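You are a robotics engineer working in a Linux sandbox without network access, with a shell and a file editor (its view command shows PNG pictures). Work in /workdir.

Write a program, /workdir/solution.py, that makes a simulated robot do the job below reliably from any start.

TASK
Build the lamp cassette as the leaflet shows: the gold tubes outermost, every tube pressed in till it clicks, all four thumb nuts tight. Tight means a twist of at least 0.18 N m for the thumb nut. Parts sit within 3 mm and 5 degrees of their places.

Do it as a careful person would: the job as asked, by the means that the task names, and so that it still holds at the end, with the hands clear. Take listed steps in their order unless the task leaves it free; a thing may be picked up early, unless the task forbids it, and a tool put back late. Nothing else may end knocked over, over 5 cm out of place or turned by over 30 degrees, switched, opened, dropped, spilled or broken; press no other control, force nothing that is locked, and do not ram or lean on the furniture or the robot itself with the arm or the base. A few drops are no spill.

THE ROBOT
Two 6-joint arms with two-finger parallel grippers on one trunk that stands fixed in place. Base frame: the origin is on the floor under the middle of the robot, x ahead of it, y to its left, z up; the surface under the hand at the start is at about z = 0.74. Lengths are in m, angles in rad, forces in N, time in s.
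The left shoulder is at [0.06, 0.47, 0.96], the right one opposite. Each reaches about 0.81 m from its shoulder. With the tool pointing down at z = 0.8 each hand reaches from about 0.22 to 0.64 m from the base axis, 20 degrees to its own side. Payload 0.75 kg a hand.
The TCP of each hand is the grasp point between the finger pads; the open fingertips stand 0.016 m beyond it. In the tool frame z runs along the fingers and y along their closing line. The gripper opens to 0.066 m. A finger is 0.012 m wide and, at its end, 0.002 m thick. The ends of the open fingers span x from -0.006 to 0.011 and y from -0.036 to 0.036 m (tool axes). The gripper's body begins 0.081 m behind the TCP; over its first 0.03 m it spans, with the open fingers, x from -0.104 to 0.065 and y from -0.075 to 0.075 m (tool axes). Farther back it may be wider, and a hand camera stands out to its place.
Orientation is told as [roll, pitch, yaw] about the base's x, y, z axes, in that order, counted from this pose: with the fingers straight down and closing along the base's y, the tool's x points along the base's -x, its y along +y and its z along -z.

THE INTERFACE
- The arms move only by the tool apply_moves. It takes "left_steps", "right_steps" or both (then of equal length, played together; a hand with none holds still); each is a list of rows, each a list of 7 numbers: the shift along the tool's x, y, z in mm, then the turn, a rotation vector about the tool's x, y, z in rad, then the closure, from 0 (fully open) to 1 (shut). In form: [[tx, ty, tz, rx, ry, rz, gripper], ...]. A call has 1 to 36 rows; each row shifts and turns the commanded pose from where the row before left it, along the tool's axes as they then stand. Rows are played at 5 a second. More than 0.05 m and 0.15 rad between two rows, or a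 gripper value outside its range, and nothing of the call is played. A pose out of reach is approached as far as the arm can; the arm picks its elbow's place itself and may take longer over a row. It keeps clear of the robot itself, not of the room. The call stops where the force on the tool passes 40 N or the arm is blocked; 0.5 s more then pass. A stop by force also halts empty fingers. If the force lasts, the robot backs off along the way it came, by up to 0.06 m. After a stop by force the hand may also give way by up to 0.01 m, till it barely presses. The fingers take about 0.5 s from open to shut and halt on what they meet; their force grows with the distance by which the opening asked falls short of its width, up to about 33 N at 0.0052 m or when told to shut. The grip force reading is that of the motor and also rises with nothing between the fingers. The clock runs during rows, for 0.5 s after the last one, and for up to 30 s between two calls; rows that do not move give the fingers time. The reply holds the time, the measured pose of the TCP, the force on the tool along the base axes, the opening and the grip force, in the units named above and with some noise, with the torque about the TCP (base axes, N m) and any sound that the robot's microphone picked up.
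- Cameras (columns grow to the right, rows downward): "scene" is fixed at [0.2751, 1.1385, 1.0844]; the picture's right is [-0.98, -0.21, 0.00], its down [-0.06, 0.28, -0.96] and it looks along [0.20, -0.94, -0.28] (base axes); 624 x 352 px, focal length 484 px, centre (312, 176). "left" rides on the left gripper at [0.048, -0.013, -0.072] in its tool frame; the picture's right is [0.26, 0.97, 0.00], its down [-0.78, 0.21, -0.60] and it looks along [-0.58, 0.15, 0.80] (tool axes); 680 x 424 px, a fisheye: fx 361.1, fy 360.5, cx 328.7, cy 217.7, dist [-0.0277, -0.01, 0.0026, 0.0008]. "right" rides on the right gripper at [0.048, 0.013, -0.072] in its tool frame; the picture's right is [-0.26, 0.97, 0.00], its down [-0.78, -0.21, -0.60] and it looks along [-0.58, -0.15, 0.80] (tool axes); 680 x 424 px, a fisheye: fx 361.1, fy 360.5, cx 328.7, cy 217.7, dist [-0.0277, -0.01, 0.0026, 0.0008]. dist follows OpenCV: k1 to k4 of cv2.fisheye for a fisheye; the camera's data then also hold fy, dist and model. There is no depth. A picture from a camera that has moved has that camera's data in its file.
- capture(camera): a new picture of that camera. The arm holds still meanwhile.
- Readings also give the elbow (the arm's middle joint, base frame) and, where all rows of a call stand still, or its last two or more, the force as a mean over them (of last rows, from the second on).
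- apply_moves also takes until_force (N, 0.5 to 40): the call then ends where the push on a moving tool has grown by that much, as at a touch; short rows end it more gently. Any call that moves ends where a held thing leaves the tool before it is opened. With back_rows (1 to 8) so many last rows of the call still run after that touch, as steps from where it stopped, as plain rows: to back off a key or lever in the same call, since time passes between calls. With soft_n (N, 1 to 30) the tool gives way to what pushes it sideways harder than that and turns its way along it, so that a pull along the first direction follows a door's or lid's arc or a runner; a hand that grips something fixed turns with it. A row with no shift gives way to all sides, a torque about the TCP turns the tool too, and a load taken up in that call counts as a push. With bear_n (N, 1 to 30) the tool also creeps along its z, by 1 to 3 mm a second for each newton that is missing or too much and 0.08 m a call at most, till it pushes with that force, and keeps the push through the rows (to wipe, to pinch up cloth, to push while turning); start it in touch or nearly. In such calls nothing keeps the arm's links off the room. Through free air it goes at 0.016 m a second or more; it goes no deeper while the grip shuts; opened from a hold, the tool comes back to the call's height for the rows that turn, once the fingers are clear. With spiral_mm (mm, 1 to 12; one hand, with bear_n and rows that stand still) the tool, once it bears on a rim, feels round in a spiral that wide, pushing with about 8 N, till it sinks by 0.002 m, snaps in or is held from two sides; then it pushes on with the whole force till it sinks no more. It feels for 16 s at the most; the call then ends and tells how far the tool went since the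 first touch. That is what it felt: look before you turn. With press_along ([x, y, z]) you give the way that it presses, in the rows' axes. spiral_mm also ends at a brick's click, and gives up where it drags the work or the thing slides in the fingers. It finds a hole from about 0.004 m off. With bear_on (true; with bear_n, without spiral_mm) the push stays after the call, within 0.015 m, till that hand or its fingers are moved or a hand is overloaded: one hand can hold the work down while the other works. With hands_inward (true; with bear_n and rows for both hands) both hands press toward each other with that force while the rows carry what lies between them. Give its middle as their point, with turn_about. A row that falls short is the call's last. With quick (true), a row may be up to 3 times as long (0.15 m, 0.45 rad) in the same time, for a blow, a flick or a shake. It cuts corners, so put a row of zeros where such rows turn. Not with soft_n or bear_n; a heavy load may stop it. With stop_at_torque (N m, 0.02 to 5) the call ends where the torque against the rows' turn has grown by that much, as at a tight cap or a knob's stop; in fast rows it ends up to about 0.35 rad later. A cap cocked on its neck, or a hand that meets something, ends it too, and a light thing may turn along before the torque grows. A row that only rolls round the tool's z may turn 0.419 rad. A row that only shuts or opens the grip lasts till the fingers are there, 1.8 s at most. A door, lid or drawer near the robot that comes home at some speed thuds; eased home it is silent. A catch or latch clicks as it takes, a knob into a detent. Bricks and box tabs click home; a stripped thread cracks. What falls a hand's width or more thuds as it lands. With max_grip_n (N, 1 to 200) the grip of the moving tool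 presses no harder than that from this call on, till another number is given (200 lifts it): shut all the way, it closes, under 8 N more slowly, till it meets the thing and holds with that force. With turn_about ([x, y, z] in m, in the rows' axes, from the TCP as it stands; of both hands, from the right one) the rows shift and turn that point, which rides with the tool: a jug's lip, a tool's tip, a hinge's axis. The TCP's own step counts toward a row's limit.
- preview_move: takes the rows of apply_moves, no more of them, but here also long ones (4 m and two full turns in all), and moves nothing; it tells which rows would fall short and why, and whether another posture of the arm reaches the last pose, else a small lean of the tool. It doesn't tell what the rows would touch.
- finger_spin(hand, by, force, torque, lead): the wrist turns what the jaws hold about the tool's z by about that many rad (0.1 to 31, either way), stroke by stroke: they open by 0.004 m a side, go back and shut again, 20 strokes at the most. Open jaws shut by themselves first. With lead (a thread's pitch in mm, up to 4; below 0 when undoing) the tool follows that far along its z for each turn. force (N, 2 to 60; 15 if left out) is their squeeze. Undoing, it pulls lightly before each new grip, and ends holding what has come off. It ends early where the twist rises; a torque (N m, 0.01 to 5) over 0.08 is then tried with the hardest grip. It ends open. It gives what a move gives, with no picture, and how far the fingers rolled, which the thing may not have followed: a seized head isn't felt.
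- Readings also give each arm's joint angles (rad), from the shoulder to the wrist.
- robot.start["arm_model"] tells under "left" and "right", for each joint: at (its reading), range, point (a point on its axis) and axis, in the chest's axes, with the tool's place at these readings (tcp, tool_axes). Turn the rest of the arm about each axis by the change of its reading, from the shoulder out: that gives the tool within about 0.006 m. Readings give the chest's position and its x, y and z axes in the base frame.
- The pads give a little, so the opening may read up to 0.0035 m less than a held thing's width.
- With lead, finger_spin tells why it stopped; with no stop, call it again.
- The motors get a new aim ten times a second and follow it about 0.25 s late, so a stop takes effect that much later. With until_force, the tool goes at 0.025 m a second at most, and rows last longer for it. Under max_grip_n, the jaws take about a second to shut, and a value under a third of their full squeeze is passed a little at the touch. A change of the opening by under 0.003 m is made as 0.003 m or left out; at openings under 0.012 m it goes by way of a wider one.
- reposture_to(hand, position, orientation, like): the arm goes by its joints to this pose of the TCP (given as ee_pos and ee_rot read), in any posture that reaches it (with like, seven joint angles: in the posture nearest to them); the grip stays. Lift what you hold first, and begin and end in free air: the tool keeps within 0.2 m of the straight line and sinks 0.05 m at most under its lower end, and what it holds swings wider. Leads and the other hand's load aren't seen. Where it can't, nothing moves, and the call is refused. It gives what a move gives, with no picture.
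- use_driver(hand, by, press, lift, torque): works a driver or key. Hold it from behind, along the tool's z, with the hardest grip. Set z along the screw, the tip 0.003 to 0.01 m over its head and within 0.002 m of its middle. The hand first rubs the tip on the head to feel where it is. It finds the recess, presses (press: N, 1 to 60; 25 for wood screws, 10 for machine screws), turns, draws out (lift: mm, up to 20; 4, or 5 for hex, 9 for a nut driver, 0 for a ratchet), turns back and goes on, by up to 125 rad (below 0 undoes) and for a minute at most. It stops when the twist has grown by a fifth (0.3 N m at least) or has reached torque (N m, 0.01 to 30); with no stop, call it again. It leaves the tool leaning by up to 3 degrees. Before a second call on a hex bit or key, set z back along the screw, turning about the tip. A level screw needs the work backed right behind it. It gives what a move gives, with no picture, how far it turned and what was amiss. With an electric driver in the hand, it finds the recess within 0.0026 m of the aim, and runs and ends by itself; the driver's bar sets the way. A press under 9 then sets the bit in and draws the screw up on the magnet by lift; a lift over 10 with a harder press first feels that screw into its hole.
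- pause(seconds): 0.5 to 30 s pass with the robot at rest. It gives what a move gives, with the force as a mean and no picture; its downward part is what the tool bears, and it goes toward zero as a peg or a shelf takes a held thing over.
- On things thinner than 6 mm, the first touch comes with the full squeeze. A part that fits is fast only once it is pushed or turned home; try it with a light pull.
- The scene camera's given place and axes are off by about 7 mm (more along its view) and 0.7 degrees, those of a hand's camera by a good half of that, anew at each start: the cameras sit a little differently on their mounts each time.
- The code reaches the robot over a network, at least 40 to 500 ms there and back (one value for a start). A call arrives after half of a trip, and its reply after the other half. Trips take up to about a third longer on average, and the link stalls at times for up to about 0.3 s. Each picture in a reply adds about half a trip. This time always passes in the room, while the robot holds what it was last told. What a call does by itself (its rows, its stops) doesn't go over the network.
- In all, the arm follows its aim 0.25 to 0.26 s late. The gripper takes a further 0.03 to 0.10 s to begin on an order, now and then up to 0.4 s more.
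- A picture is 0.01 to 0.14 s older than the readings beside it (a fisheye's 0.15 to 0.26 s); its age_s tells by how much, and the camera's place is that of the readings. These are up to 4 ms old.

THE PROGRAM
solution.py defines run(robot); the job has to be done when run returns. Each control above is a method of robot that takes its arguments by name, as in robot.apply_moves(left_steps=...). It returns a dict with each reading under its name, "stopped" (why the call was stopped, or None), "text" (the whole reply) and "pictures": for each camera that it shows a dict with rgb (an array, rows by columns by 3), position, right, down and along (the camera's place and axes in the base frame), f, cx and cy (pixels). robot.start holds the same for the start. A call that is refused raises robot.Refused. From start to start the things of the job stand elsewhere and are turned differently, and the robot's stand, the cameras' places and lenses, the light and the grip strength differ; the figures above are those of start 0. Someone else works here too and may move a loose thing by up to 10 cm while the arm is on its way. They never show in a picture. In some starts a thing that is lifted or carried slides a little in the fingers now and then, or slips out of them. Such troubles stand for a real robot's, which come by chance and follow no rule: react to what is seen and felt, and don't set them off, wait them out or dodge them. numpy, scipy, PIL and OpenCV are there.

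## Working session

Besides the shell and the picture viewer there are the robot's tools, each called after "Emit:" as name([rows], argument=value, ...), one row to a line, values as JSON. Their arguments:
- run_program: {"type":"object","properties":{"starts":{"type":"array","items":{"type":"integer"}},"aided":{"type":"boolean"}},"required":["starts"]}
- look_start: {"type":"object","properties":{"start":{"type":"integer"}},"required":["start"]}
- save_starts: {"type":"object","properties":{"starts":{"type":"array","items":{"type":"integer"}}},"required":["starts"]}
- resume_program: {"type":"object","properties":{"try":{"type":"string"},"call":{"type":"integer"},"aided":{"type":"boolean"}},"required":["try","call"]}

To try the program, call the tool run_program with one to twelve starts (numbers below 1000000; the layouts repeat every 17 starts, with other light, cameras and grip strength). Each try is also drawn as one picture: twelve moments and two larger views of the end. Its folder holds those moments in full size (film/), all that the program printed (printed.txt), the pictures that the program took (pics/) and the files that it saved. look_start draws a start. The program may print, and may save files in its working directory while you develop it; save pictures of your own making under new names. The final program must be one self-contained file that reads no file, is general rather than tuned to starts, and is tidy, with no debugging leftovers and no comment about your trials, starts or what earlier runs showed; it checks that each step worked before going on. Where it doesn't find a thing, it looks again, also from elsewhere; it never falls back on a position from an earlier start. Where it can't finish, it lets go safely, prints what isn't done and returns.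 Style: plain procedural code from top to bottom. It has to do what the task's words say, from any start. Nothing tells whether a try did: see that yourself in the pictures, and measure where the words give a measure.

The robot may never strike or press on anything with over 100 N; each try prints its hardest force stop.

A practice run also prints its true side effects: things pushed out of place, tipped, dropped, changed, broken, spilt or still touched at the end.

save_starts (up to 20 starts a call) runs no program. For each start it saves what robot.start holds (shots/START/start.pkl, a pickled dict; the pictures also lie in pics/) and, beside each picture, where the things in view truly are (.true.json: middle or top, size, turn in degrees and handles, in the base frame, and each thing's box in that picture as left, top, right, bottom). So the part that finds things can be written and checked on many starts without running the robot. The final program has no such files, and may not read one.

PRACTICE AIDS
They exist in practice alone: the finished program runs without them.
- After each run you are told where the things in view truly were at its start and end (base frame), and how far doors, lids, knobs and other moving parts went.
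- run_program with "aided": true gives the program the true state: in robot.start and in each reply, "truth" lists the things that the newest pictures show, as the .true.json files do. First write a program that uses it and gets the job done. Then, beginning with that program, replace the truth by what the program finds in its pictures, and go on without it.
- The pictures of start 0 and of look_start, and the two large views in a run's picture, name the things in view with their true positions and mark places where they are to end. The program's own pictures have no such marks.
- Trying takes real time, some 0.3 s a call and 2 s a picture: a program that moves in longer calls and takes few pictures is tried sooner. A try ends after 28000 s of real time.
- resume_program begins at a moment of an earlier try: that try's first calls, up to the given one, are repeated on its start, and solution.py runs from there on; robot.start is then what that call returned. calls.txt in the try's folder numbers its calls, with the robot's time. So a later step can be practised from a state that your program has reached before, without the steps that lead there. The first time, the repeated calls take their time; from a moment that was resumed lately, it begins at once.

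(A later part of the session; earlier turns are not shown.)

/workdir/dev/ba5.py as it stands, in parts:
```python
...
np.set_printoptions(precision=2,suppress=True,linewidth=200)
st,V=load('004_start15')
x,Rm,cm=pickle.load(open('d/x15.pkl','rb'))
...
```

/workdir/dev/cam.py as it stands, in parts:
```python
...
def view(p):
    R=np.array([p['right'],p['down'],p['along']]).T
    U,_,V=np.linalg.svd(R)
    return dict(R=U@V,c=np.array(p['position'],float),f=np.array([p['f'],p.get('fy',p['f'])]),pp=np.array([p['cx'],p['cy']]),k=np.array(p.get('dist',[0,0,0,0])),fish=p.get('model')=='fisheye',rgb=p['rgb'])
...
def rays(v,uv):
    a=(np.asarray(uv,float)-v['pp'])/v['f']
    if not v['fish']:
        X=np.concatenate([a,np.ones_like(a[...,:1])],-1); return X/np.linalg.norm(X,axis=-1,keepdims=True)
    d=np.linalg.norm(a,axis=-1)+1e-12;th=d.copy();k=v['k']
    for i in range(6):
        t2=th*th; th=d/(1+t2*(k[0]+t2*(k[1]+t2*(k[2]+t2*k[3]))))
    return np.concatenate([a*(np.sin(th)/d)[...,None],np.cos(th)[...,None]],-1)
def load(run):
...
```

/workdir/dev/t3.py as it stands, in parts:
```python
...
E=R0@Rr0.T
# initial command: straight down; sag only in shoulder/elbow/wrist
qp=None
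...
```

View /workdir/v/a.png

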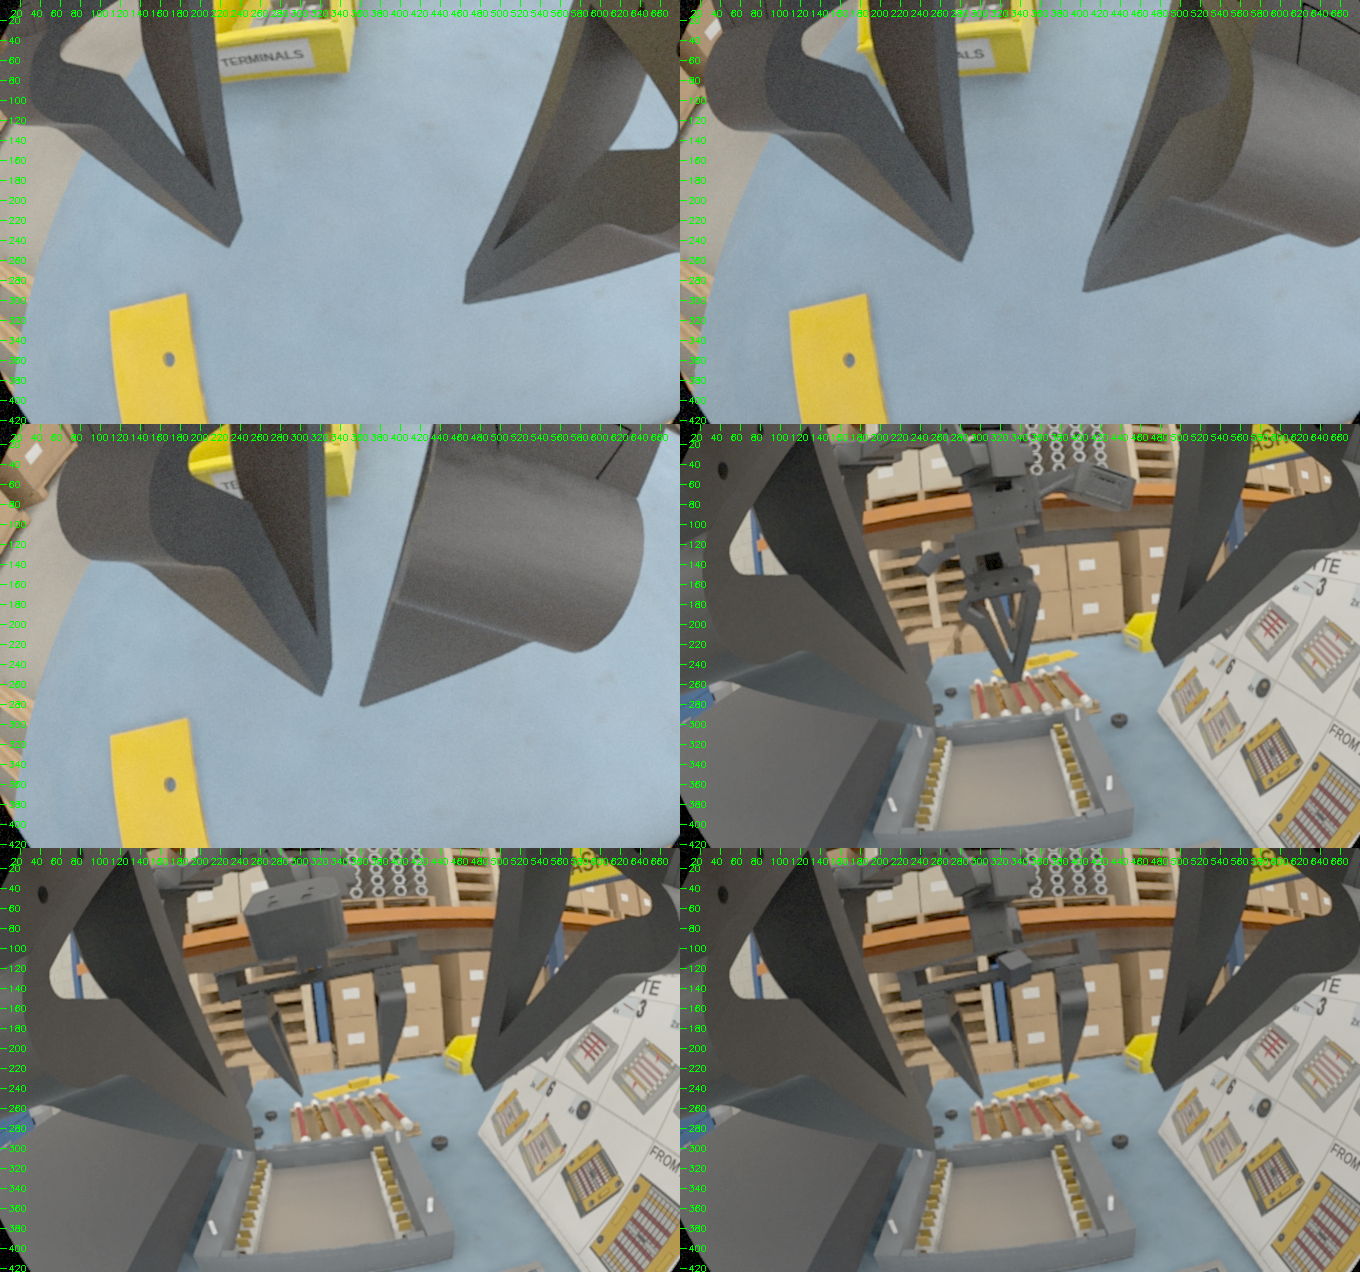

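```bash
mkdir -p /workdir/src; cd /workdir/src; cat > a_base.py <<'EOF'
"""Builds the lamp cassette: six tubes, the wire guard, two end covers and four thumb nuts.

The parts are known as small solid models. Their edges are fitted to the hand cameras' pictures, and one
Kalman filter keeps the poses of the parts together with the errors of both arms and their cameras.
"""
import cv2
import numpy as np
from scipy.spatial.transform import Rotation

MM = 0.001
DEG = np.pi / 180
TABLE = 0.74
HANDS = ("left", "right")
DOWN = np.diag([-1.0, 1.0, -1.0])


# ---------------------------------------------------------------- geometry

def turn(vector):
    return cv2.Rodrigues(np.asarray(vector, float))[0]


def turn_of(matrix):
    return Rotation.from_matrix(matrix[:3, :3]).as_rotvec()


def rot_y(angle):
    return turn([0, angle, 0])


def rot_z(angle):
    return turn([0, 0, angle])


def frame(place=(0, 0, 0), axes=None):
    pose = np.eye(4)
    pose[:3, 3] = place
    if axes is not None:
        pose[:3, :3] = axes
    return pose


def inverse(pose):
    return frame(-pose[:3, :3].T @ pose[:3, 3], pose[:3, :3].T)


def carry(pose, points):
    return np.asarray(points, float) @ pose[:3, :3].T + pose[:3, 3]


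def unit(vectors):
    return vectors / (np.linalg.norm(vectors, axis=-1, keepdims=True) + 1e-12)


def heading(pose):
    return np.arctan2(pose[1, 0], pose[0, 0])


def twists(pose):
    """World twists (velocity at the origin, spin) of small shifts and turns along a pose's own axes."""
    axes = pose[:3, :3]
    return np.block([[axes, np.cross(pose[:3, 3], axes.T).T], [np.zeros((3, 3)), axes]])


EOF
cat > b_shapes.py <<'EOF'
# ---------------------------------------------------------------- models of the parts (mm)

COLOURS = dict(table=(85, 120, 150), grey=(72, 74, 80), rail=(165, 160, 148), mirror=(160, 160, 160),
               brass=(175, 135, 55), steel=(175, 180, 188), wood=(135, 100, 60), white=(205, 200, 195),
               ruby=(150, 35, 45), gold=(185, 135, 25), yellow=(205, 155, 30), black=(32, 32, 35),
               hole=(80, 90, 100))
PITCH = 34.0
TUBE_IN_CRADLE = 20.5
TUBE_IN_CLIPS = 27.0
GUARD_SEAT = 38.4
COVER_SEAT = 46.4
PLATE = 2.0
STUD_X, STUD_Y, STUD_TOP = 110.0, 80.0, 63.5
HOLE_X = 12.0
FINGERTIP = 16.0


def solid(bottom, top, colour, smooth=False):
    """A convex body between two polygons; the edges along a smooth one show only as its outline."""
    bottom, top = np.array(bottom, float) * MM, np.array(top, float) * MM
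    corners = np.vstack([bottom, top])
    centre = corners.mean(0)
    count = len(bottom)
    end = np.cross(bottom[1] - bottom[0], bottom[2] - bottom[1])
    normals = unit(np.vstack([np.cross(np.roll(bottom, -1, 0) - bottom, top - bottom), end, end]))
    anchors = np.vstack([bottom, bottom[0], top[0]])
    normals *= np.sign(((anchors - centre) * normals).sum(1))[:, None]
    edges = []
    for i in range(count):
        j = (i + 1) % count
        edges += [(bottom[i], bottom[j], normals[i], normals[count], False),
                  (top[i], top[j], normals[i], normals[count + 1], False),
                  (bottom[i], top[i], normals[i - 1], normals[i], smooth)]
    return dict(normals=normals, levels=(anchors * normals).sum(1), edges=edges, colour=colour, centre=centre,
                corners=corners, radius=np.linalg.norm(corners - centre, axis=1).max())


def rectangle(x0, x1, y0, y1, z):
    return [(x0, y0, z), (x1, y0, z), (x1, y1, z), (x0, y1, z)]


def box(x0, x1, y0, y1, z0, z1, colour):
    return solid(rectangle(x0, x1, y0, y1, z0), rectangle(x0, x1, y0, y1, z1), colour)


def rod(start, end, radius, colour, sides=16):
    across = np.linalg.svd([np.subtract(end, start)])[2][1:]
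    angles = np.arange(sides) * 2 * np.pi / sides
    ring = np.c_[np.cos(angles), np.sin(angles)] @ across * radius * (1 + 3.3 / sides ** 2)
    return solid(ring + start, ring + end, colour, smooth=True)


def shape(solids):
    """Solids with points along their edges: place, way, the two faces, smooth, solid's number, length."""
    rows = []
    for number, body in enumerate(solids):
        for start, end, face_a, face_b, smooth in body["edges"]:
            length = np.linalg.norm(end - start)
            count = int(np.ceil(length / (1.5 * MM)))
            rest = np.r_[(end - start) / length, face_a, face_b, smooth, number, length / count]
            rows.append(np.c_[start + np.outer((np.arange(count) + 0.5) / count, end - start), np.tile(rest, (count, 1))])
    rows = np.vstack(rows)
    return dict(solids=solids, point=rows[:, :3], way=rows[:, 3:6], faces=(rows[:, 6:9], rows[:, 9:12]),
                smooth=rows[:, 12] > 0, number=rows[:, 13].astype(int), length=rows[:, 14],
                lot=np.arange(len(rows)) * 0.618034 % 1, centres=np.array([b["centre"] for b in solids]),
                radii=np.array([b["radius"] for b in solids]), low=rows[:, :3].min(0), high=rows[:, :3].max(0))


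def housing_shape():
    solids = [box(-97, 97, -109.2, 109.2, 0, 6.5, "mirror")]
    for a in (-1, 1):
        solids += [box(a * 97, a * 125, -117, 117, 0, COVER_SEAT, "grey"),
                   box(-97, 97, a * 109.2, a * 117, 0, GUARD_SEAT, "grey"),
                   box(-68.5, 68.5, a * 114.2, a * 117, GUARD_SEAT, 44.2, "grey"),
                   box(a * 74.4, a * 97, -109.2, 109.2, 6.5, 19.1, "rail")]
        for b in (-1, 1):
            solids += [box(a * 80.6, a * 97, b * 109.2, b * 117, GUARD_SEAT, 43.2, "grey"),
                       rod((a * STUD_X, b * STUD_Y, COVER_SEAT), (a * STUD_X, b * STUD_Y, STUD_TOP), 2.4, "steel", 12)]
            for y in (np.arange(6) - 2.5) * PITCH:
                solids.append(box(a * 78.3, a * 91.4, y + b * 9.3, y + b * 11.0, 19.1, 32.9, "brass"))
    return shape(solids)


def cradle_shape():
    solids = [box(-97, 97, -106, 106, 0, 5.3, "wood")]
    for a in (-1, 1):
        solids.append(box(a * 76, a * 93, -106, 106, 5.3, 12, "wood"))
        for y in (np.arange(7) - 3) * PITCH:
            solids.append(box(a * 76, a * 93, max(y - 8.5, -106), min(y + 8.5, 106), 12, 18, "wood"))
    return shape(solids)


def tube_shape(colour):
    caps = [rod((a * 73.3, 0, 0), (a * 95, 0, 0), 7.5, "white") for a in (-1, 1)]
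    return shape([rod((-73.3, 0, 0), (73.3, 0, 0), 5.2, colour)] + caps)


def guard_shape():
    solids = [box(-68.5, 68.5, -6, 6, 0, 4, "steel"), box(-20, 20, -6, 6, 4, 26, "black")]
    for a in (-1, 1):
        solids += [box(a * 68.5, a * 78, -112, 112, 0, 4, "steel"), box(-68.5, 68.5, a * 104.6, a * 112, 0, 4, "steel")]
    for x in (np.arange(7) - 3) * 17.5:
        solids.append(rod((x, -104.6, 2), (x, 104.6, 2), 1.0, "steel", 8))
    return shape(solids)


def cover_shape():
    holes = [rod((HOLE_X, a * STUD_Y, PLATE - 0.1), (HOLE_X, a * STUD_Y, PLATE + 0.05), 3.5, "hole") for a in (-1, 1)]
    return shape([box(-27, 27, -111.5, 111.5, 0, PLATE, "yellow"), box(0, 16, -25, 25, PLATE, 20, "yellow")] + holes)


def nut_shape():
    return shape([rod((0, 0, 7), (0, 0, 18), 12.5, "black", 24), rod((0, 0, 0), (0, 0, 7), 7, "black"),
                  rod((0, 0, 17.9), (0, 0, 18.05), 4.5, "brass"), rod((0, 0, 17.9), (0, 0, 18.1), 3, "black")])


def finger_shape(side):
    """A finger with its pad at y = 0: the tapering end, and a hull round the rest."""
    def section(x0, x1, y0, y1, z):
        return rectangle(x0, x1, side * y0, side * y1, z)
    return shape([solid(section(-5, 5, 0, 2, FINGERTIP), section(-16, 16, 2, 16, -28), "black"),
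                  solid(section(-20, 20, 1, 20, -28), section(-30, 30, 4, 32, -50), "black"),
                  solid(section(-30, 30, 4, 32, -50), section(-30, 30, 6, 34, -80), "black")])


EOF
cat > c_state.py <<'EOF'
# ---------------------------------------------------------------- the arms and the filter

ARMS = {}
THINGS = []
FILTER = {}
JOINTS = [0, 1, 3, 4, 5, 6]


def new_states(sigmas):
    """Adds unknowns to the filter and returns their indices."""
    first = len(FILTER["x"])
    FILTER["x"] = np.r_[FILTER["x"], np.zeros(len(sigmas))]
    FILTER["P"] = np.pad(FILTER["P"], (0, len(sigmas)))
    slot = np.arange(first, first + len(sigmas))
    FILTER["P"][slot, slot] = np.square(sigmas)
    return slot


def set_up_arm(start, hand):
    model, picture = start["arm_model"][hand], start["pictures"][hand]
    points, axes = np.array(model["point"]), np.array(model["axis"])
    mirror = np.sign(axes[0][2])
    signs = np.array([mirror, 1, 1, mirror, 1, mirror])
    upper = points[3] - points[1]
    tool = read_pose(start, hand)
    arm = dict(name=hand, signs=signs, limits=np.sort(np.array(model["range"])[JOINTS] * signs[:, None], axis=1),
               shoulder=points[1] + start["chest position"], upper=np.linalg.norm(upper),
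               fore=np.linalg.norm(points[5] - points[3]), hand=np.linalg.norm(model["tcp"] - points[5]),
               kink=np.arctan2(upper @ np.cross(axes[1], [0, 0, 1]), upper[2]) - model["at"][1],
               mount=inverse(tool) @ camera_frame(picture), width=start[hand + "_grip_width"], grip=0.0, load=None,
               offset=new_states(np.array([2.5, 2, 2, 3.5, 3.5, 3.5]) * DEG), drift=new_states(DRIFT),
               sag=new_states([0.02] * 3), stand=new_states([1.5 * MM] * 3),
               seat=new_states([2.5 * MM] * 3 + [0.4 * DEG] * 3), lens=new_states([5, 0.5, 4, 4, 0.008]))
    arm["q"] = joints_for(arm, tool)
    arm["aim"] = joints_for(arm, frame(tool[:3, 3] + [0, 0, 4 * MM], DOWN))
    arm["fingers"] = [dict(name="finger", shape=finger_shape(side), side=side, parent=arm) for side in (-1, 1)]
    ARMS[hand] = arm


DRIFT = np.array([0.1, 0.1, 0.15, 0.25, 0.25, 0.25]) * DEG


def read_pose(reply, hand):
    return frame(reply[hand + "_ee_pos"], Rotation.from_euler("xyz", reply[hand + "_ee_rot"]).as_matrix() @ DOWN)


def camera_frame(picture):
    axes = np.array([picture["right"], picture["down"], picture["along"]]).T
    return frame(picture["position"], Rotation.from_matrix(axes).as_matrix())


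def linkage(arm, q):
    """The tool's pose for these joint angles, with a point on each joint's axis and that axis."""
    waist = rot_z(q[0])
    fore = waist @ rot_y(q[1] + q[2])
    rolled = fore @ rot_z(q[3])
    axes = rolled @ rot_y(q[4]) @ rot_z(q[5])
    elbow = arm["shoulder"] + arm["upper"] * (waist @ rot_y(q[1] + arm["kink"]))[:, 2]
    wrist = elbow + arm["fore"] * fore[:, 2]
    return (frame(wrist + arm["hand"] * axes[:, 2], axes),
            np.array([arm["shoulder"], arm["shoulder"], elbow, wrist, wrist, wrist]),
            np.array([waist[:, 2], waist[:, 1], waist[:, 1], fore[:, 2], rolled[:, 1], axes[:, 2]]))


def wrist_of(arm, tool):
    return tool[:3, 3] - arm["hand"] * tool[:3, 2] - arm["shoulder"]


def joints_for(arm, tool):
    wrist, a, b = wrist_of(arm, tool), arm["upper"], arm["fore"]
    span = min(np.linalg.norm(wrist), a + b - 1e-9)
    waist, slope = np.arctan2(wrist[1], wrist[0]), np.arctan2(np.hypot(*wrist[:2]), wrist[2])
    above = np.arccos((a * a + span * span - b * b) / (2 * a * span))
    below = np.arccos((b * b + span * span - a * a) / (2 * b * span))
    rest = (rot_z(waist) @ rot_y(slope + below)).T @ tool[:3, :3]
    return np.array([waist, slope - above - arm["kink"], above + below + arm["kink"], np.arctan2(rest[1, 2], rest[0, 2]),
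                     np.arccos(np.clip(rest[2, 2], -1, 1)), np.arctan2(rest[2, 1], -rest[2, 0])])


def joint_errors(arm, q):
    """How the true joint angles differ from their readings: a matrix over the filter's state."""
    tool, points, axes = linkage(arm, q)
    errors = np.zeros((6, len(FILTER["x"])))
    errors[range(6), arm["offset"]] = errors[range(6), arm["drift"]] = 1
    errors[[1, 2, 4], arm["sag"]] = np.cross(axes, tool[:3, 3] - points)[[1, 2, 4], 2]
    return errors


def take_joints(arm, q):
    """Notes new joint readings; the passing part of the arm's error fades as the joints move."""
    travel = np.abs(q - arm["q"])
    keep = np.exp(-(travel + 0.3 * travel.max()) / 0.4)
    slot, P = arm["drift"], FILTER["P"]
    FILTER["x"][slot] *= keep
    P[slot] *= keep[:, None]
    P[:, slot] *= keep
    P[slot, slot] += DRIFT ** 2 * (1 - keep ** 2) + np.minimum(travel, 0.0005) ** 2
    arm["q"] = q


def nudged(pose, slopes, slot):
    change = FILTER["x"][slot]
    pose = pose @ frame(change[:3], turn(change[3:]))
    slopes[:, slot] += twists(pose)
    return pose, slopes


def pose_and_slopes(thing):
    """The true pose of a thing or of an arm's tool, and its twist for each unknown of the filter."""
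    x = FILTER["x"]
    if thing is None:
        return np.eye(4), np.zeros((6, len(x)))
    if "shoulder" in thing:
        errors = joint_errors(thing, thing["q"])
        tool, points, axes = linkage(thing, thing["q"] + errors @ x)
        slopes = np.vstack([np.cross(points, axes).T, axes.T]) @ errors
        slopes[range(3), thing["stand"]] = 1
        return frame(x[thing["stand"]]) @ tool, slopes
    pose, slopes = pose_and_slopes(thing["parent"])
    if "side" in thing:
        return pose @ frame([0, thing["side"] * thing["parent"]["width"] / 2, 0]), slopes
    return nudged(pose @ thing["base"], slopes, thing["slot"])


def pose_of(thing):
    return pose_and_slopes(thing)[0]


def camera_and_slopes(arm):
    pose, slopes = pose_and_slopes(arm)
    return nudged(pose @ arm["mount"], slopes, arm["seat"])


def new_thing(name, model):
    thing = dict(name=name, shape=model, parent=None, base=None, slot=new_states([0.0] * 6))
    THINGS.append(thing)
    return thing


def put(thing, parent, base, shift=(0, 0, 0), tilt=(0, 0, 0)):
    """Tells the filter anew where a thing is on its parent, and by how many mm and degrees that may be off."""
    slot = thing["slot"]
    thing.update(parent=parent, base=base)
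    FILTER["x"][slot] = FILTER["P"][slot] = FILTER["P"][:, slot] = 0
    loosen(thing, shift, tilt)


def loosen(thing, shift, tilt):
    FILTER["P"][thing["slot"], thing["slot"]] += np.r_[np.multiply(shift, MM), np.multiply(tilt, DEG)] ** 2


def is_known(thing):
    return thing is None or "slot" not in thing or (thing["base"] is not None and is_known(thing["parent"]))


EOF
cat > d_vision.py <<'EOF'
# ---------------------------------------------------------------- pictures

TONES = np.array([[0.2, 0.2, 0.2], [0.7, -0.7, 0], [0.4, 0.4, -0.8]], np.float32)
RANDOM = np.random.default_rng(0)


def tones(rgb):
    """Log brightness and two log colour ratios: steps in these don't depend on exposure or colour cast."""
    return np.log(np.asarray(rgb, np.float32) + 10) @ TONES.T


def make_view(arm, picture):
    take_joints(arm, joints_for(arm, camera_frame(picture) @ inverse(arm["mount"])))
    rgb = cv2.GaussianBlur(picture["rgb"].astype(np.float32), (0, 0), 0.8)
    return dict(arm=arm, rgb=rgb, size=np.array(rgb.shape[1::-1]), dist=np.array(picture["dist"]),
                focal=np.array([picture["f"], picture["fy"]]), centre=np.array([picture["cx"], picture["cy"]]))


def lens_of(view):
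    zoom, stretch, dx, dy, bend = FILTER["x"][view["arm"]["lens"]]
    return view["focal"] + [zoom, zoom + stretch], view["centre"] + [dx, dy], view["dist"] + [bend, 0, 0, 0]


def bulge(angle, k):
    square = angle * angle
    return 1 + square * (k[0] + square * (k[1] + square * (k[2] + square * k[3])))


def pixels_of(view, points):
    """Pixels of points that are given in the camera's frame."""
    focal, centre, k = lens_of(view)
    off_axis = np.hypot(points[..., 0], points[..., 1]) + 1e-12
    angle = np.minimum(np.arctan2(off_axis, points[..., 2]), 1.5)
    return points[..., :2] * (angle * bulge(angle, k) / off_axis)[..., None] * focal + centre


def rays_of(view, pixels):
    focal, centre, k = lens_of(view)
    flat = (pixels - centre) / focal
    angle = radius = np.linalg.norm(flat, axis=-1)
    for _ in range(4):
        angle = radius / bulge(angle, k)
    return np.concatenate([unit(flat) * np.sin(angle)[..., None], np.cos(angle)[..., None]], -1)


def in_picture(view, pixels, margin=3):
    inside = ((pixels > margin) & (pixels < view["size"] - 1 - margin)).all(-1)
    return inside & (np.linalg.norm(pixels - view["centre"], axis=-1) < 355)


def sample(image, pixels):
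    pixels = pixels.astype(np.float32)
    return cv2.remap(image, pixels[..., 0], pixels[..., 1], cv2.INTER_LINEAR, borderMode=cv2.BORDER_REPLICATE)


def cast(eye, rays, things):
    """For each ray what it meets first: distance, expected colour and the solid's id (0 for the table)."""
    depth = np.where(rays[:, 2] < -1e-3, (TABLE - eye[2]) / np.minimum(rays[:, 2], -1e-3), 9.0) + 0.2 * MM
    colour = np.tile(np.float32(COLOURS["table"]), (len(rays), 1))
    owner = np.zeros(len(rays), np.int64)
    for thing in things:
        pose, model = pose_of(thing), thing["shape"]
        origin, ways = carry(inverse(pose), eye), rays @ pose[:3, :3]
        offsets = model["centres"] - origin
        room = (offsets ** 2).sum(1) - model["radii"] ** 2
        near = offsets @ ways.T > np.where(room > 0, np.sqrt(np.abs(room)), -9)[:, None]
        for body, chosen in zip(model["solids"], near):
            chosen = np.flatnonzero(chosen)
            if len(chosen) == 0:
                continue
            slope = body["normals"] @ ways[chosen].T + 1e-12
            reach = (body["levels"] - body["normals"] @ origin)[:, None] / slope
            entry = np.where(slope < 0, reach, -9)
            first = entry.max(0)
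            hit = (first < np.where(slope > 0, reach, 9).min(0)) & (first > 0) & (first < depth[chosen])
            upward = (body["normals"] @ pose[2, :3])[entry[:, hit].argmax(0)]
            chosen = chosen[hit]
            depth[chosen], owner[chosen] = first[hit], id(thing)
            colour[chosen] = np.outer(0.75 + 0.25 * upward, COLOURS[body["colour"]])
    return depth, colour, owner


def scenery(view):
    return [thing for thing in THINGS if is_known(thing)] + view["arm"]["fingers"]


def expected_edges(view, things, spacing):
    """Points on the things' visible edges: pixel, normal, colour step across, and slopes of the pixel along
    the normal for a twist of the things and for the lens."""
    camera = camera_and_slopes(view["arm"])[0]
    eye, to_camera = camera[:3, 3], inverse(camera)
    found = []
    for thing in things:
        pose, model = pose_of(thing), thing["shape"]
        sight = carry(inverse(pose), eye) - model["point"]
        front = [(sight * face).sum(1) > 0 for face in model["faces"]]
        seen = np.linalg.norm(np.cross(sight, model["way"]), axis=1) / (sight ** 2).sum(1) * view["focal"][0]
        keep = np.where(model["smooth"], front[0] ^ front[1], front[0] | front[1])
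        keep &= (model["lot"] < seen * model["length"] / spacing) & (seen * np.linalg.norm(sight, axis=1) > 100)
        if "side" in thing:
            keep &= model["point"][:, 2] > -12 * MM
        found.append(np.c_[carry(pose, model["point"][keep]), model["way"][keep] @ pose[:3, :3].T])
    points, ways = np.hsplit(np.vstack(found), 2)
    pixels = pixels_of(view, carry(to_camera, points))
    keep = in_picture(view, pixels)
    points, ways, pixels = points[keep], ways[keep], pixels[keep]
    normals = unit(pixels_of(view, carry(to_camera, points + 1e-5 * ways)) - pixels)[:, ::-1] * [-1, 1]
    sides = np.stack([pixels + 0.9 * normals, pixels - 0.9 * normals])
    depth, colour, owner = cast(eye, rays_of(view, sides).reshape(-1, 3) @ camera[:3, :3].T, scenery(view))
    distance = np.linalg.norm(points - eye, axis=1)
    behind = depth.reshape(2, -1) / distance - 1
    own = np.isin(owner, [id(thing) for thing in things]).reshape(2, -1)
    step = np.subtract(*tones(colour).reshape(2, -1, 3))
    keep = (own & (np.abs(behind) < 0.02)).any(0) & (behind > -0.03).all(0) & (np.linalg.norm(step, axis=1) > 0.06)
    if "side" not in things[0]:
        keep &= ~sample(finger_mask(view), pixels[None])[0].astype(bool) if len(pixels) else keep
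    points, pixels, normals, step = points[keep], pixels[keep], normals[keep], step[keep]
    slope = np.stack([((pixels_of(view, carry(to_camera, points + 1e-6 * axis)) - pixels) * normals).sum(1) / 1e-6
                      for axis in np.eye(3)], 1)
    flat = (pixels - view["centre"]) / view["focal"]
    outward = (flat * normals).sum(1)
    lens = np.c_[outward, flat[:, 1] * normals[:, 1], normals, outward * (flat ** 2).sum(1) * view["focal"][0]]
    return pixels, normals, step, np.c_[slope, np.cross(points, slope), lens]


def finger_mask(view):
    """Where the hand's own fingers cover the picture, with a margin."""
    if "fingers" not in view:
        to_camera = inverse(camera_and_slopes(view["arm"])[0])
        mask = np.zeros(view["size"][::-1], np.uint8)
        for finger in view["arm"]["fingers"]:
            model = finger["shape"]
            pixels = pixels_of(view, carry(to_camera @ pose_of(finger), model["point"])).astype(np.int32)
            for number in range(len(model["solids"])):
                cv2.fillConvexPoly(mask, cv2.convexHull(pixels[model["number"] == number]), 1)
        view["fingers"] = cv2.dilate(mask, np.ones((9, 9), np.uint8))
    return view["fingers"]


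def edge_candidates(view, pixels, normals, step, reach):
    """The places along each normal where the picture has such a colour step, and how well (0 to 1)."""
    along = np.arange(-reach - 2, reach + 2.1)
    line = pixels[:, None] + along[None, :, None] * normals[:, None]
    across = normals[:, None, ::-1] * [-1.5, 1.5]
    profile = (sample(view["rgb"], line) + sample(view["rgb"], line + across) + sample(view["rgb"], line - across)) / 3
    level = cv2.GaussianBlur(profile, (13, 1), 4, borderType=cv2.BORDER_REPLICATE)[:, 1:-1] + 10
    change = ((profile[:, 2:] - profile[:, :-2]) / level) @ TONES.T
    size = np.linalg.norm(step, axis=1, keepdims=True)
    match = (change * (step / size)[:, None]).sum(2)
    astray = np.sqrt(np.maximum((change ** 2).sum(2) - match ** 2, 0))
    before, middle, after = match[:, :-2], match[:, 1:-1], match[:, 2:]
    score = np.clip((middle - 0.6 * astray[:, 1:-1] - 0.015) / np.minimum(0.35 * size, 0.2), 0, 1)
    score *= (middle >= before) & (middle > after)
    place = along[2:-2] + np.clip(0.5 * (after - before) / np.maximum(2 * middle - before - after, 1e-6), -0.5, 0.5)
    best = np.argsort(-score - 0.1 * score * middle, axis=1)[:, :2 + int(reach) // 6]
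    return np.take_along_axis(place, best, 1).astype(np.float32), np.take_along_axis(score, best, 1).astype(np.float32)


def agreement(place, score, shifts, sigma):
    return score * np.exp(-0.5 * ((place - shifts[..., None]) / sigma) ** 2)


def best_guess(place, score, worth, slopes, spread, sigma):
    """Searches the likely changes of pose and lens for the one under which most edges agree."""
    values, vectors = np.linalg.eigh(spread)
    root = vectors * np.sqrt(np.maximum(values, 0))
    effect = (slopes @ root).astype(np.float32)
    best = np.zeros((1, len(root)))
    for scale in (1.0, 1.0, 0.6, 0.4, 0.25, 0.15):
        tries = np.vstack([best, best[RANDOM.integers(len(best), size=250)] + scale * RANDOM.normal(size=(250, len(root)))])
        merit = agreement(place, score, tries.astype(np.float32) @ effect.T, max(1.5, 0.4 * scale * sigma)).max(2) @ worth
        best = tries[np.argsort(0.001 * (tries ** 2).sum(1) - merit / worth.sum())[:5]]
    return root @ best[0]


def fit(view, things, least=25):
    """Moves the filter so that the things, as one body, meet their edges in the picture.
    Returns the share of the expected edges that were found, or None where too little is in view."""
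    arm, start, P = view["arm"], FILTER["x"].copy(), FILTER["P"]
    for stage in range(5):
        pixels, normals, step, slopes = expected_edges(view, things, 4)
        if len(pixels) < least:
            FILTER["x"] = start
            return None
        link = np.vstack([pose_and_slopes(things[0])[1] - camera_and_slopes(arm)[1], np.eye(len(start))[arm["lens"]]])
        spread = link @ P @ link.T
        worth = np.minimum(np.linalg.norm(step, axis=1) / 0.4, 1)
        if stage == 0:
            sigma = float(np.clip(np.sqrt(((slopes @ spread) * slopes).sum(1).mean()), 1.5, 18))
        place, score = edge_candidates(view, pixels, normals, step, np.ceil(2.5 * sigma + 1))
        change, done = np.zeros(11), link @ (FILTER["x"] - start)
        if stage == 0 and sigma > 2.5:
            few = slice(None, None, 1 + len(place) // 300)
            change = best_guess(place[few], score[few], worth[few], slopes[few], spread, sigma)
        for width in np.geomspace(max(0.35 * sigma, 1.2), max(0.15 * sigma, 0.8), 6):
            votes = agreement(place, score, slopes @ change, width)
            chosen = np.take_along_axis(place, votes.argmax(1)[:, None], 1)[:, 0]
            weight = worth * votes.max(1) / (votes.max(1) + 0.2)
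            weight /= (3 + weight.sum() / 60) * max(width, 0.8) ** 2 * 0.6
            firmness = slopes.T @ (weight[:, None] * slopes)
            gain = np.linalg.inv(np.eye(11) + firmness @ spread)
            pull = gain @ (slopes.T @ (weight * chosen) + firmness @ done)
            change = spread @ pull - done
        FILTER["x"] = start + P @ link.T @ pull
        if sigma <= 2 and stage > 0 and np.abs(slopes @ change).max() < 1:
            break
        sigma = max(1.5, 0.4 * sigma)
    P = P - P @ link.T @ gain @ firmness @ link @ P
    FILTER["P"] = (P + P.T) / 2
    view["last"] = dict(pixels=pixels + (slopes @ change)[:, None] * normals, votes=agreement(place, score, slopes @ change, 1.5).max(1), surprise=np.sqrt(abs(pull @ spread @ pull)))
    return float(np.minimum(2 * agreement(place, score, slopes @ change, 1.5).max(1), 1) @ worth / worth.sum())


EOF
cd ..; cat > dev/core.py <<'EOF'
import glob,pickle,sys,os,time
for _f in sorted(glob.glob('/workdir/src/[a-y]_*.py')): exec(compile(open(_f).read(),_f,'exec'))
np.set_printoptions(precision=2,suppress=True,linewidth=200)
def reset(start):
    ARMS.clear();THINGS.clear();FILTER.update(x=np.zeros(0),P=np.zeros((0,0)))
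    for h in HANDS: set_up_arm(start,h)
def pics(run):
    L=pickle.load(open(f'/workdir/runs/{run}/log.pkl','rb'));out=[];last=L[0][1]
    for e in L[1:]:
        r=e[1]
        if 'left_ee_pos' in r: last=r
        for c,p in r.get('pictures',{}).items(): out.append(dict(tag=e[0],cam=c,pic=p,r=last,truth=r.get('truth')))
    return L[0][1],out
def viewof(e):
    a=ARMS[e['cam']];a['width']=e['r'][e['cam']+'_grip_width'];return make_view(a,e['pic'])
def canvas(view,sc=1.5):
    im=(255*(view['rgb'][:,:,::-1]/255.)**0.7).astype(np.uint8)
    return cv2.resize(im,None,fx=sc,fy=sc,interpolation=cv2.INTER_CUBIC)
def dots(im,view,uv,good=None):
    sc=im.shape[1]/view['size'][0]
    for i,p in enumerate(uv): cv2.circle(im,(int((p[0]+.5)*sc*16-8),int((p[1]+.5)*sc*16-8)),13,(0,255,0) if good is None or good[i]>0.4 else (255,0,255),-1,cv2.LINE_AA,4)
    return im
def sheet(ims,cols,out,rot=True):
    ims=[i[::-1,::-1] if rot else i for i in ims]
    while len(ims)%cols: ims.append(ims[0]*0)
    cv2.imwrite(out,np.vstack([np.hstack(ims[i:i+cols]) for i in range(0,len(ims),cols)]))
def cal(a):
    x=FILTER['x'];return 'off %s sag %s stand %s seat %s %s lens %s'%(x[a['offset']]/DEG,x[a['sag']]/DEG,x[a['stand']]/MM,x[a['seat'][:3]]/MM,x[a['seat'][3:]]/DEG,x[a['lens']]*[1,1,1,1,100])
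EOF
cat > dev/g1.py <<'EOF'
exec(open('/workdir/dev/core.py').read())
st,E=pics('004_start15');reset(st);a=ARMS['left']
print({k:a[k] for k in('upper','fore','hand','kink','shoulder','limits')},a['mount'])
H=new_thing('housing',housing_shape());put(H,None,frame([0.325,0.153,TABLE],rot_z(179*DEG)),(0.5,0.5,0),(0,0,0.4))
FILTER['x'][a['offset']]=np.array([-2.5,1,0,5,-2,2])*DEG*0.7
ims=[]
for i,e in enumerate(E[:35]):
    t=time.time();v=viewof(e);T0=pose_of(a);q=fit(v,[H]);T1=pose_of(a)
    print(i,q and round(q,2),len(v['last']['pixels']),'%.1f'%v['last']['surprise'],(T1-T0)[:3,3]/MM,turn_of(T1@inverse(T0))/DEG,'%.2fs'%(time.time()-t))
    if i in(0,5,21,30): 
        im=dots(canvas(v,1),v,v['last']['pixels'],v['last']['votes']);im[finger_mask(v)>0,2]=120;ims.append(im)
print(cal(a));sheet(ims,2,'v/a.png')
EOF
export OMP_NUM_THREADS=1; python3 dev/g1.py
```

```text
{'upper': np.float64(0.3058628777736847), 'fore': np.float64(0.3000492459580594), 'hand': np.float64(0.19970971433558257), 'kink': np.float64(0.1958032249736087), 'shoulder': array([0.06, 0.47, 0.96]), 'limits': array([[-3.05,  3.05],
       [-1.82,  1.22],
       [ 0.03,  3.11],
       [-3.05,  3.05],
       [-1.83,  2.2 ],
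       [-3.05,  3.05]])} [[ 0.26 -0.78 -0.58  0.05]
 [ 0.97  0.21  0.15 -0.01]
 [ 0.   -0.6   0.8  -0.07]
 [ 0.    0.    0.    1.  ]]
0 0.76 1016 0.9 [ 1.4  -2.67  0.87] [ 0.47 -2.03 -0.53] 0.09s
1 0.76 911 1.2 [ 0.38  1.09 -0.64] [0.15 0.24 0.3 ] 0.04s
2 0.72 1038 0.7 [-0.58 -0.01 -0.64] [ 0.07  0.2  -0.09] 0.04s
3 0.75 1069 0.8 [ 0.4 -0.3 -0. ] [ 0.05 -0.07 -0.01] 0.04s
4 0.75 1026 0.9 [-0.68 -0.04 -0.45] [0.13 0.12 0.01] 0.04s
5 0.79 1013 1.4 [-0.8   0.31  0.54] [ 0.02 -0.27 -0.09] 0.04s
6 0.73 1146 0.8 [-0.2   0.27 -0.57] [ 0.19  0.18 -0.08] 0.04s
7 0.77 1180 1.0 [ 0.51 -0.01  0.37] [-0.04 -0.24 -0.08] 0.04s
8 0.72 984 0.6 [-0.34 -0.17 -0.2 ] [-0.04  0.14 -0.06] 0.02s
9 0.75 1042 0.7 [ 0.37  0.34 -0.  ] [ 0.05 -0.07  0.07] 0.04s
10 0.74 1041 0.7 [-0.19 -0.18  0.6 ] [-0.13 -0.01 -0.12] 0.02s
11 0.76 1031 0.8 [ 0.21  0.32 -0.33] [ 0.05 -0.06  0.09] 0.04s
12 0.73 1042 0.9 [ 0.05 -0.2   0.96] [-0.09 -0.1  -0.09] 0.02s
13 0.75 1047 0.7 [-0.12  0.31 -0.47] [ 0.09 -0.    0.11] 0.04s
14 0.7 1065 0.8 [ 0.18 -0.3   0.67] [-0.1  -0.11 -0.07] 0.02s
15 0.74 1141 0.6 [-0.38  0.29 -0.25] [0.03 0.03 0.04] 0.02s
16 0.71 1087 0.8 [ 0.34 -0.23  0.48] [-0.06 -0.16 -0.06] 0.02s
17 0.69 1115 0.8 [ 0.03  0.49 -0.26] [0.05 0.01 0.1 ] 0.02s
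18 0.72 1079 0.8 [-0.05 -0.37  0.81] [-0.13 -0.09 -0.08] 0.02s
19 0.76 1127 0.6 [-0.24  0.34 -0.28] [0.08 0.03 0.08] 0.02s
20 0.79 1024 3.0 [-0.13  1.1   0.81] [ 0.2  -0.12 -0.15] 0.04s
21 0.74 1181 2.4 [ 0.23 -0.01 -0.94] [-0.01 -0.22 -0.08] 0.04s
22 0.72 1091 2.1 [ 0.51  0.2  -0.51] [-0.05 -0.17  0.06] 0.04s
23 0.69 707 1.2 [ 0.44  0.62 -0.3 ] [ 0.07 -0.05  0.13] 0.03s
24 0.69 1012 2.0 [ 0.21  0.64 -1.39] [0.01 0.02 0.22] 0.04s
25 0.67 876 1.9 [ 0.25  0.23 -0.47] [-0.01  0.2   0.27] 0.04s
26 0.66 852 1.2 [ 0.19  0.68 -0.35] [0.09 0.11 0.18] 0.04s
27 0.66 1048 1.9 [-0.34 -0.19 -0.06] [0.12 0.01 0.02] 0.04s
28 0.64 1341 2.7 [-0.09 -0.05  0.35] [ 0.2  -0.01 -0.05] 0.02s
29 0.69 1385 3.2 [ 1.64  0.5  -0.58] [-0.04  0.03  0.31] 0.04s
30 0.65 883 1.4 [0.8  0.07 0.03] [-0.04 -0.24 -0.02] 0.04s
31 0.62 834 1.5 [ 0.74 -0.1   1.24] [-0.07 -0.15  0.11] 0.04s
32 0.63 1058 1.2 [0.26 0.42 0.18] [ 0.02 -0.04  0.19] 0.04s
33 0.57 658 1.4 [ 0.28  0.3  -0.29] [0.08 0.07 0.05] 0.02s
34 0.71 1324 1.2 [ 0.42  0.25 -0.57] [-0.06 -0.04  0.02] 0.04s
off [-2.44  1.28 -0.56  5.31 -1.87  2.13] sag [ 1.36 -0.17  0.41] stand [-2.61  0.31 -0.11] seat [0.05 0.25 1.45] [-0.11  0.12  0.1 ] lens [ 0.48 -0.25  1.48 -0.46 -0.03]
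```

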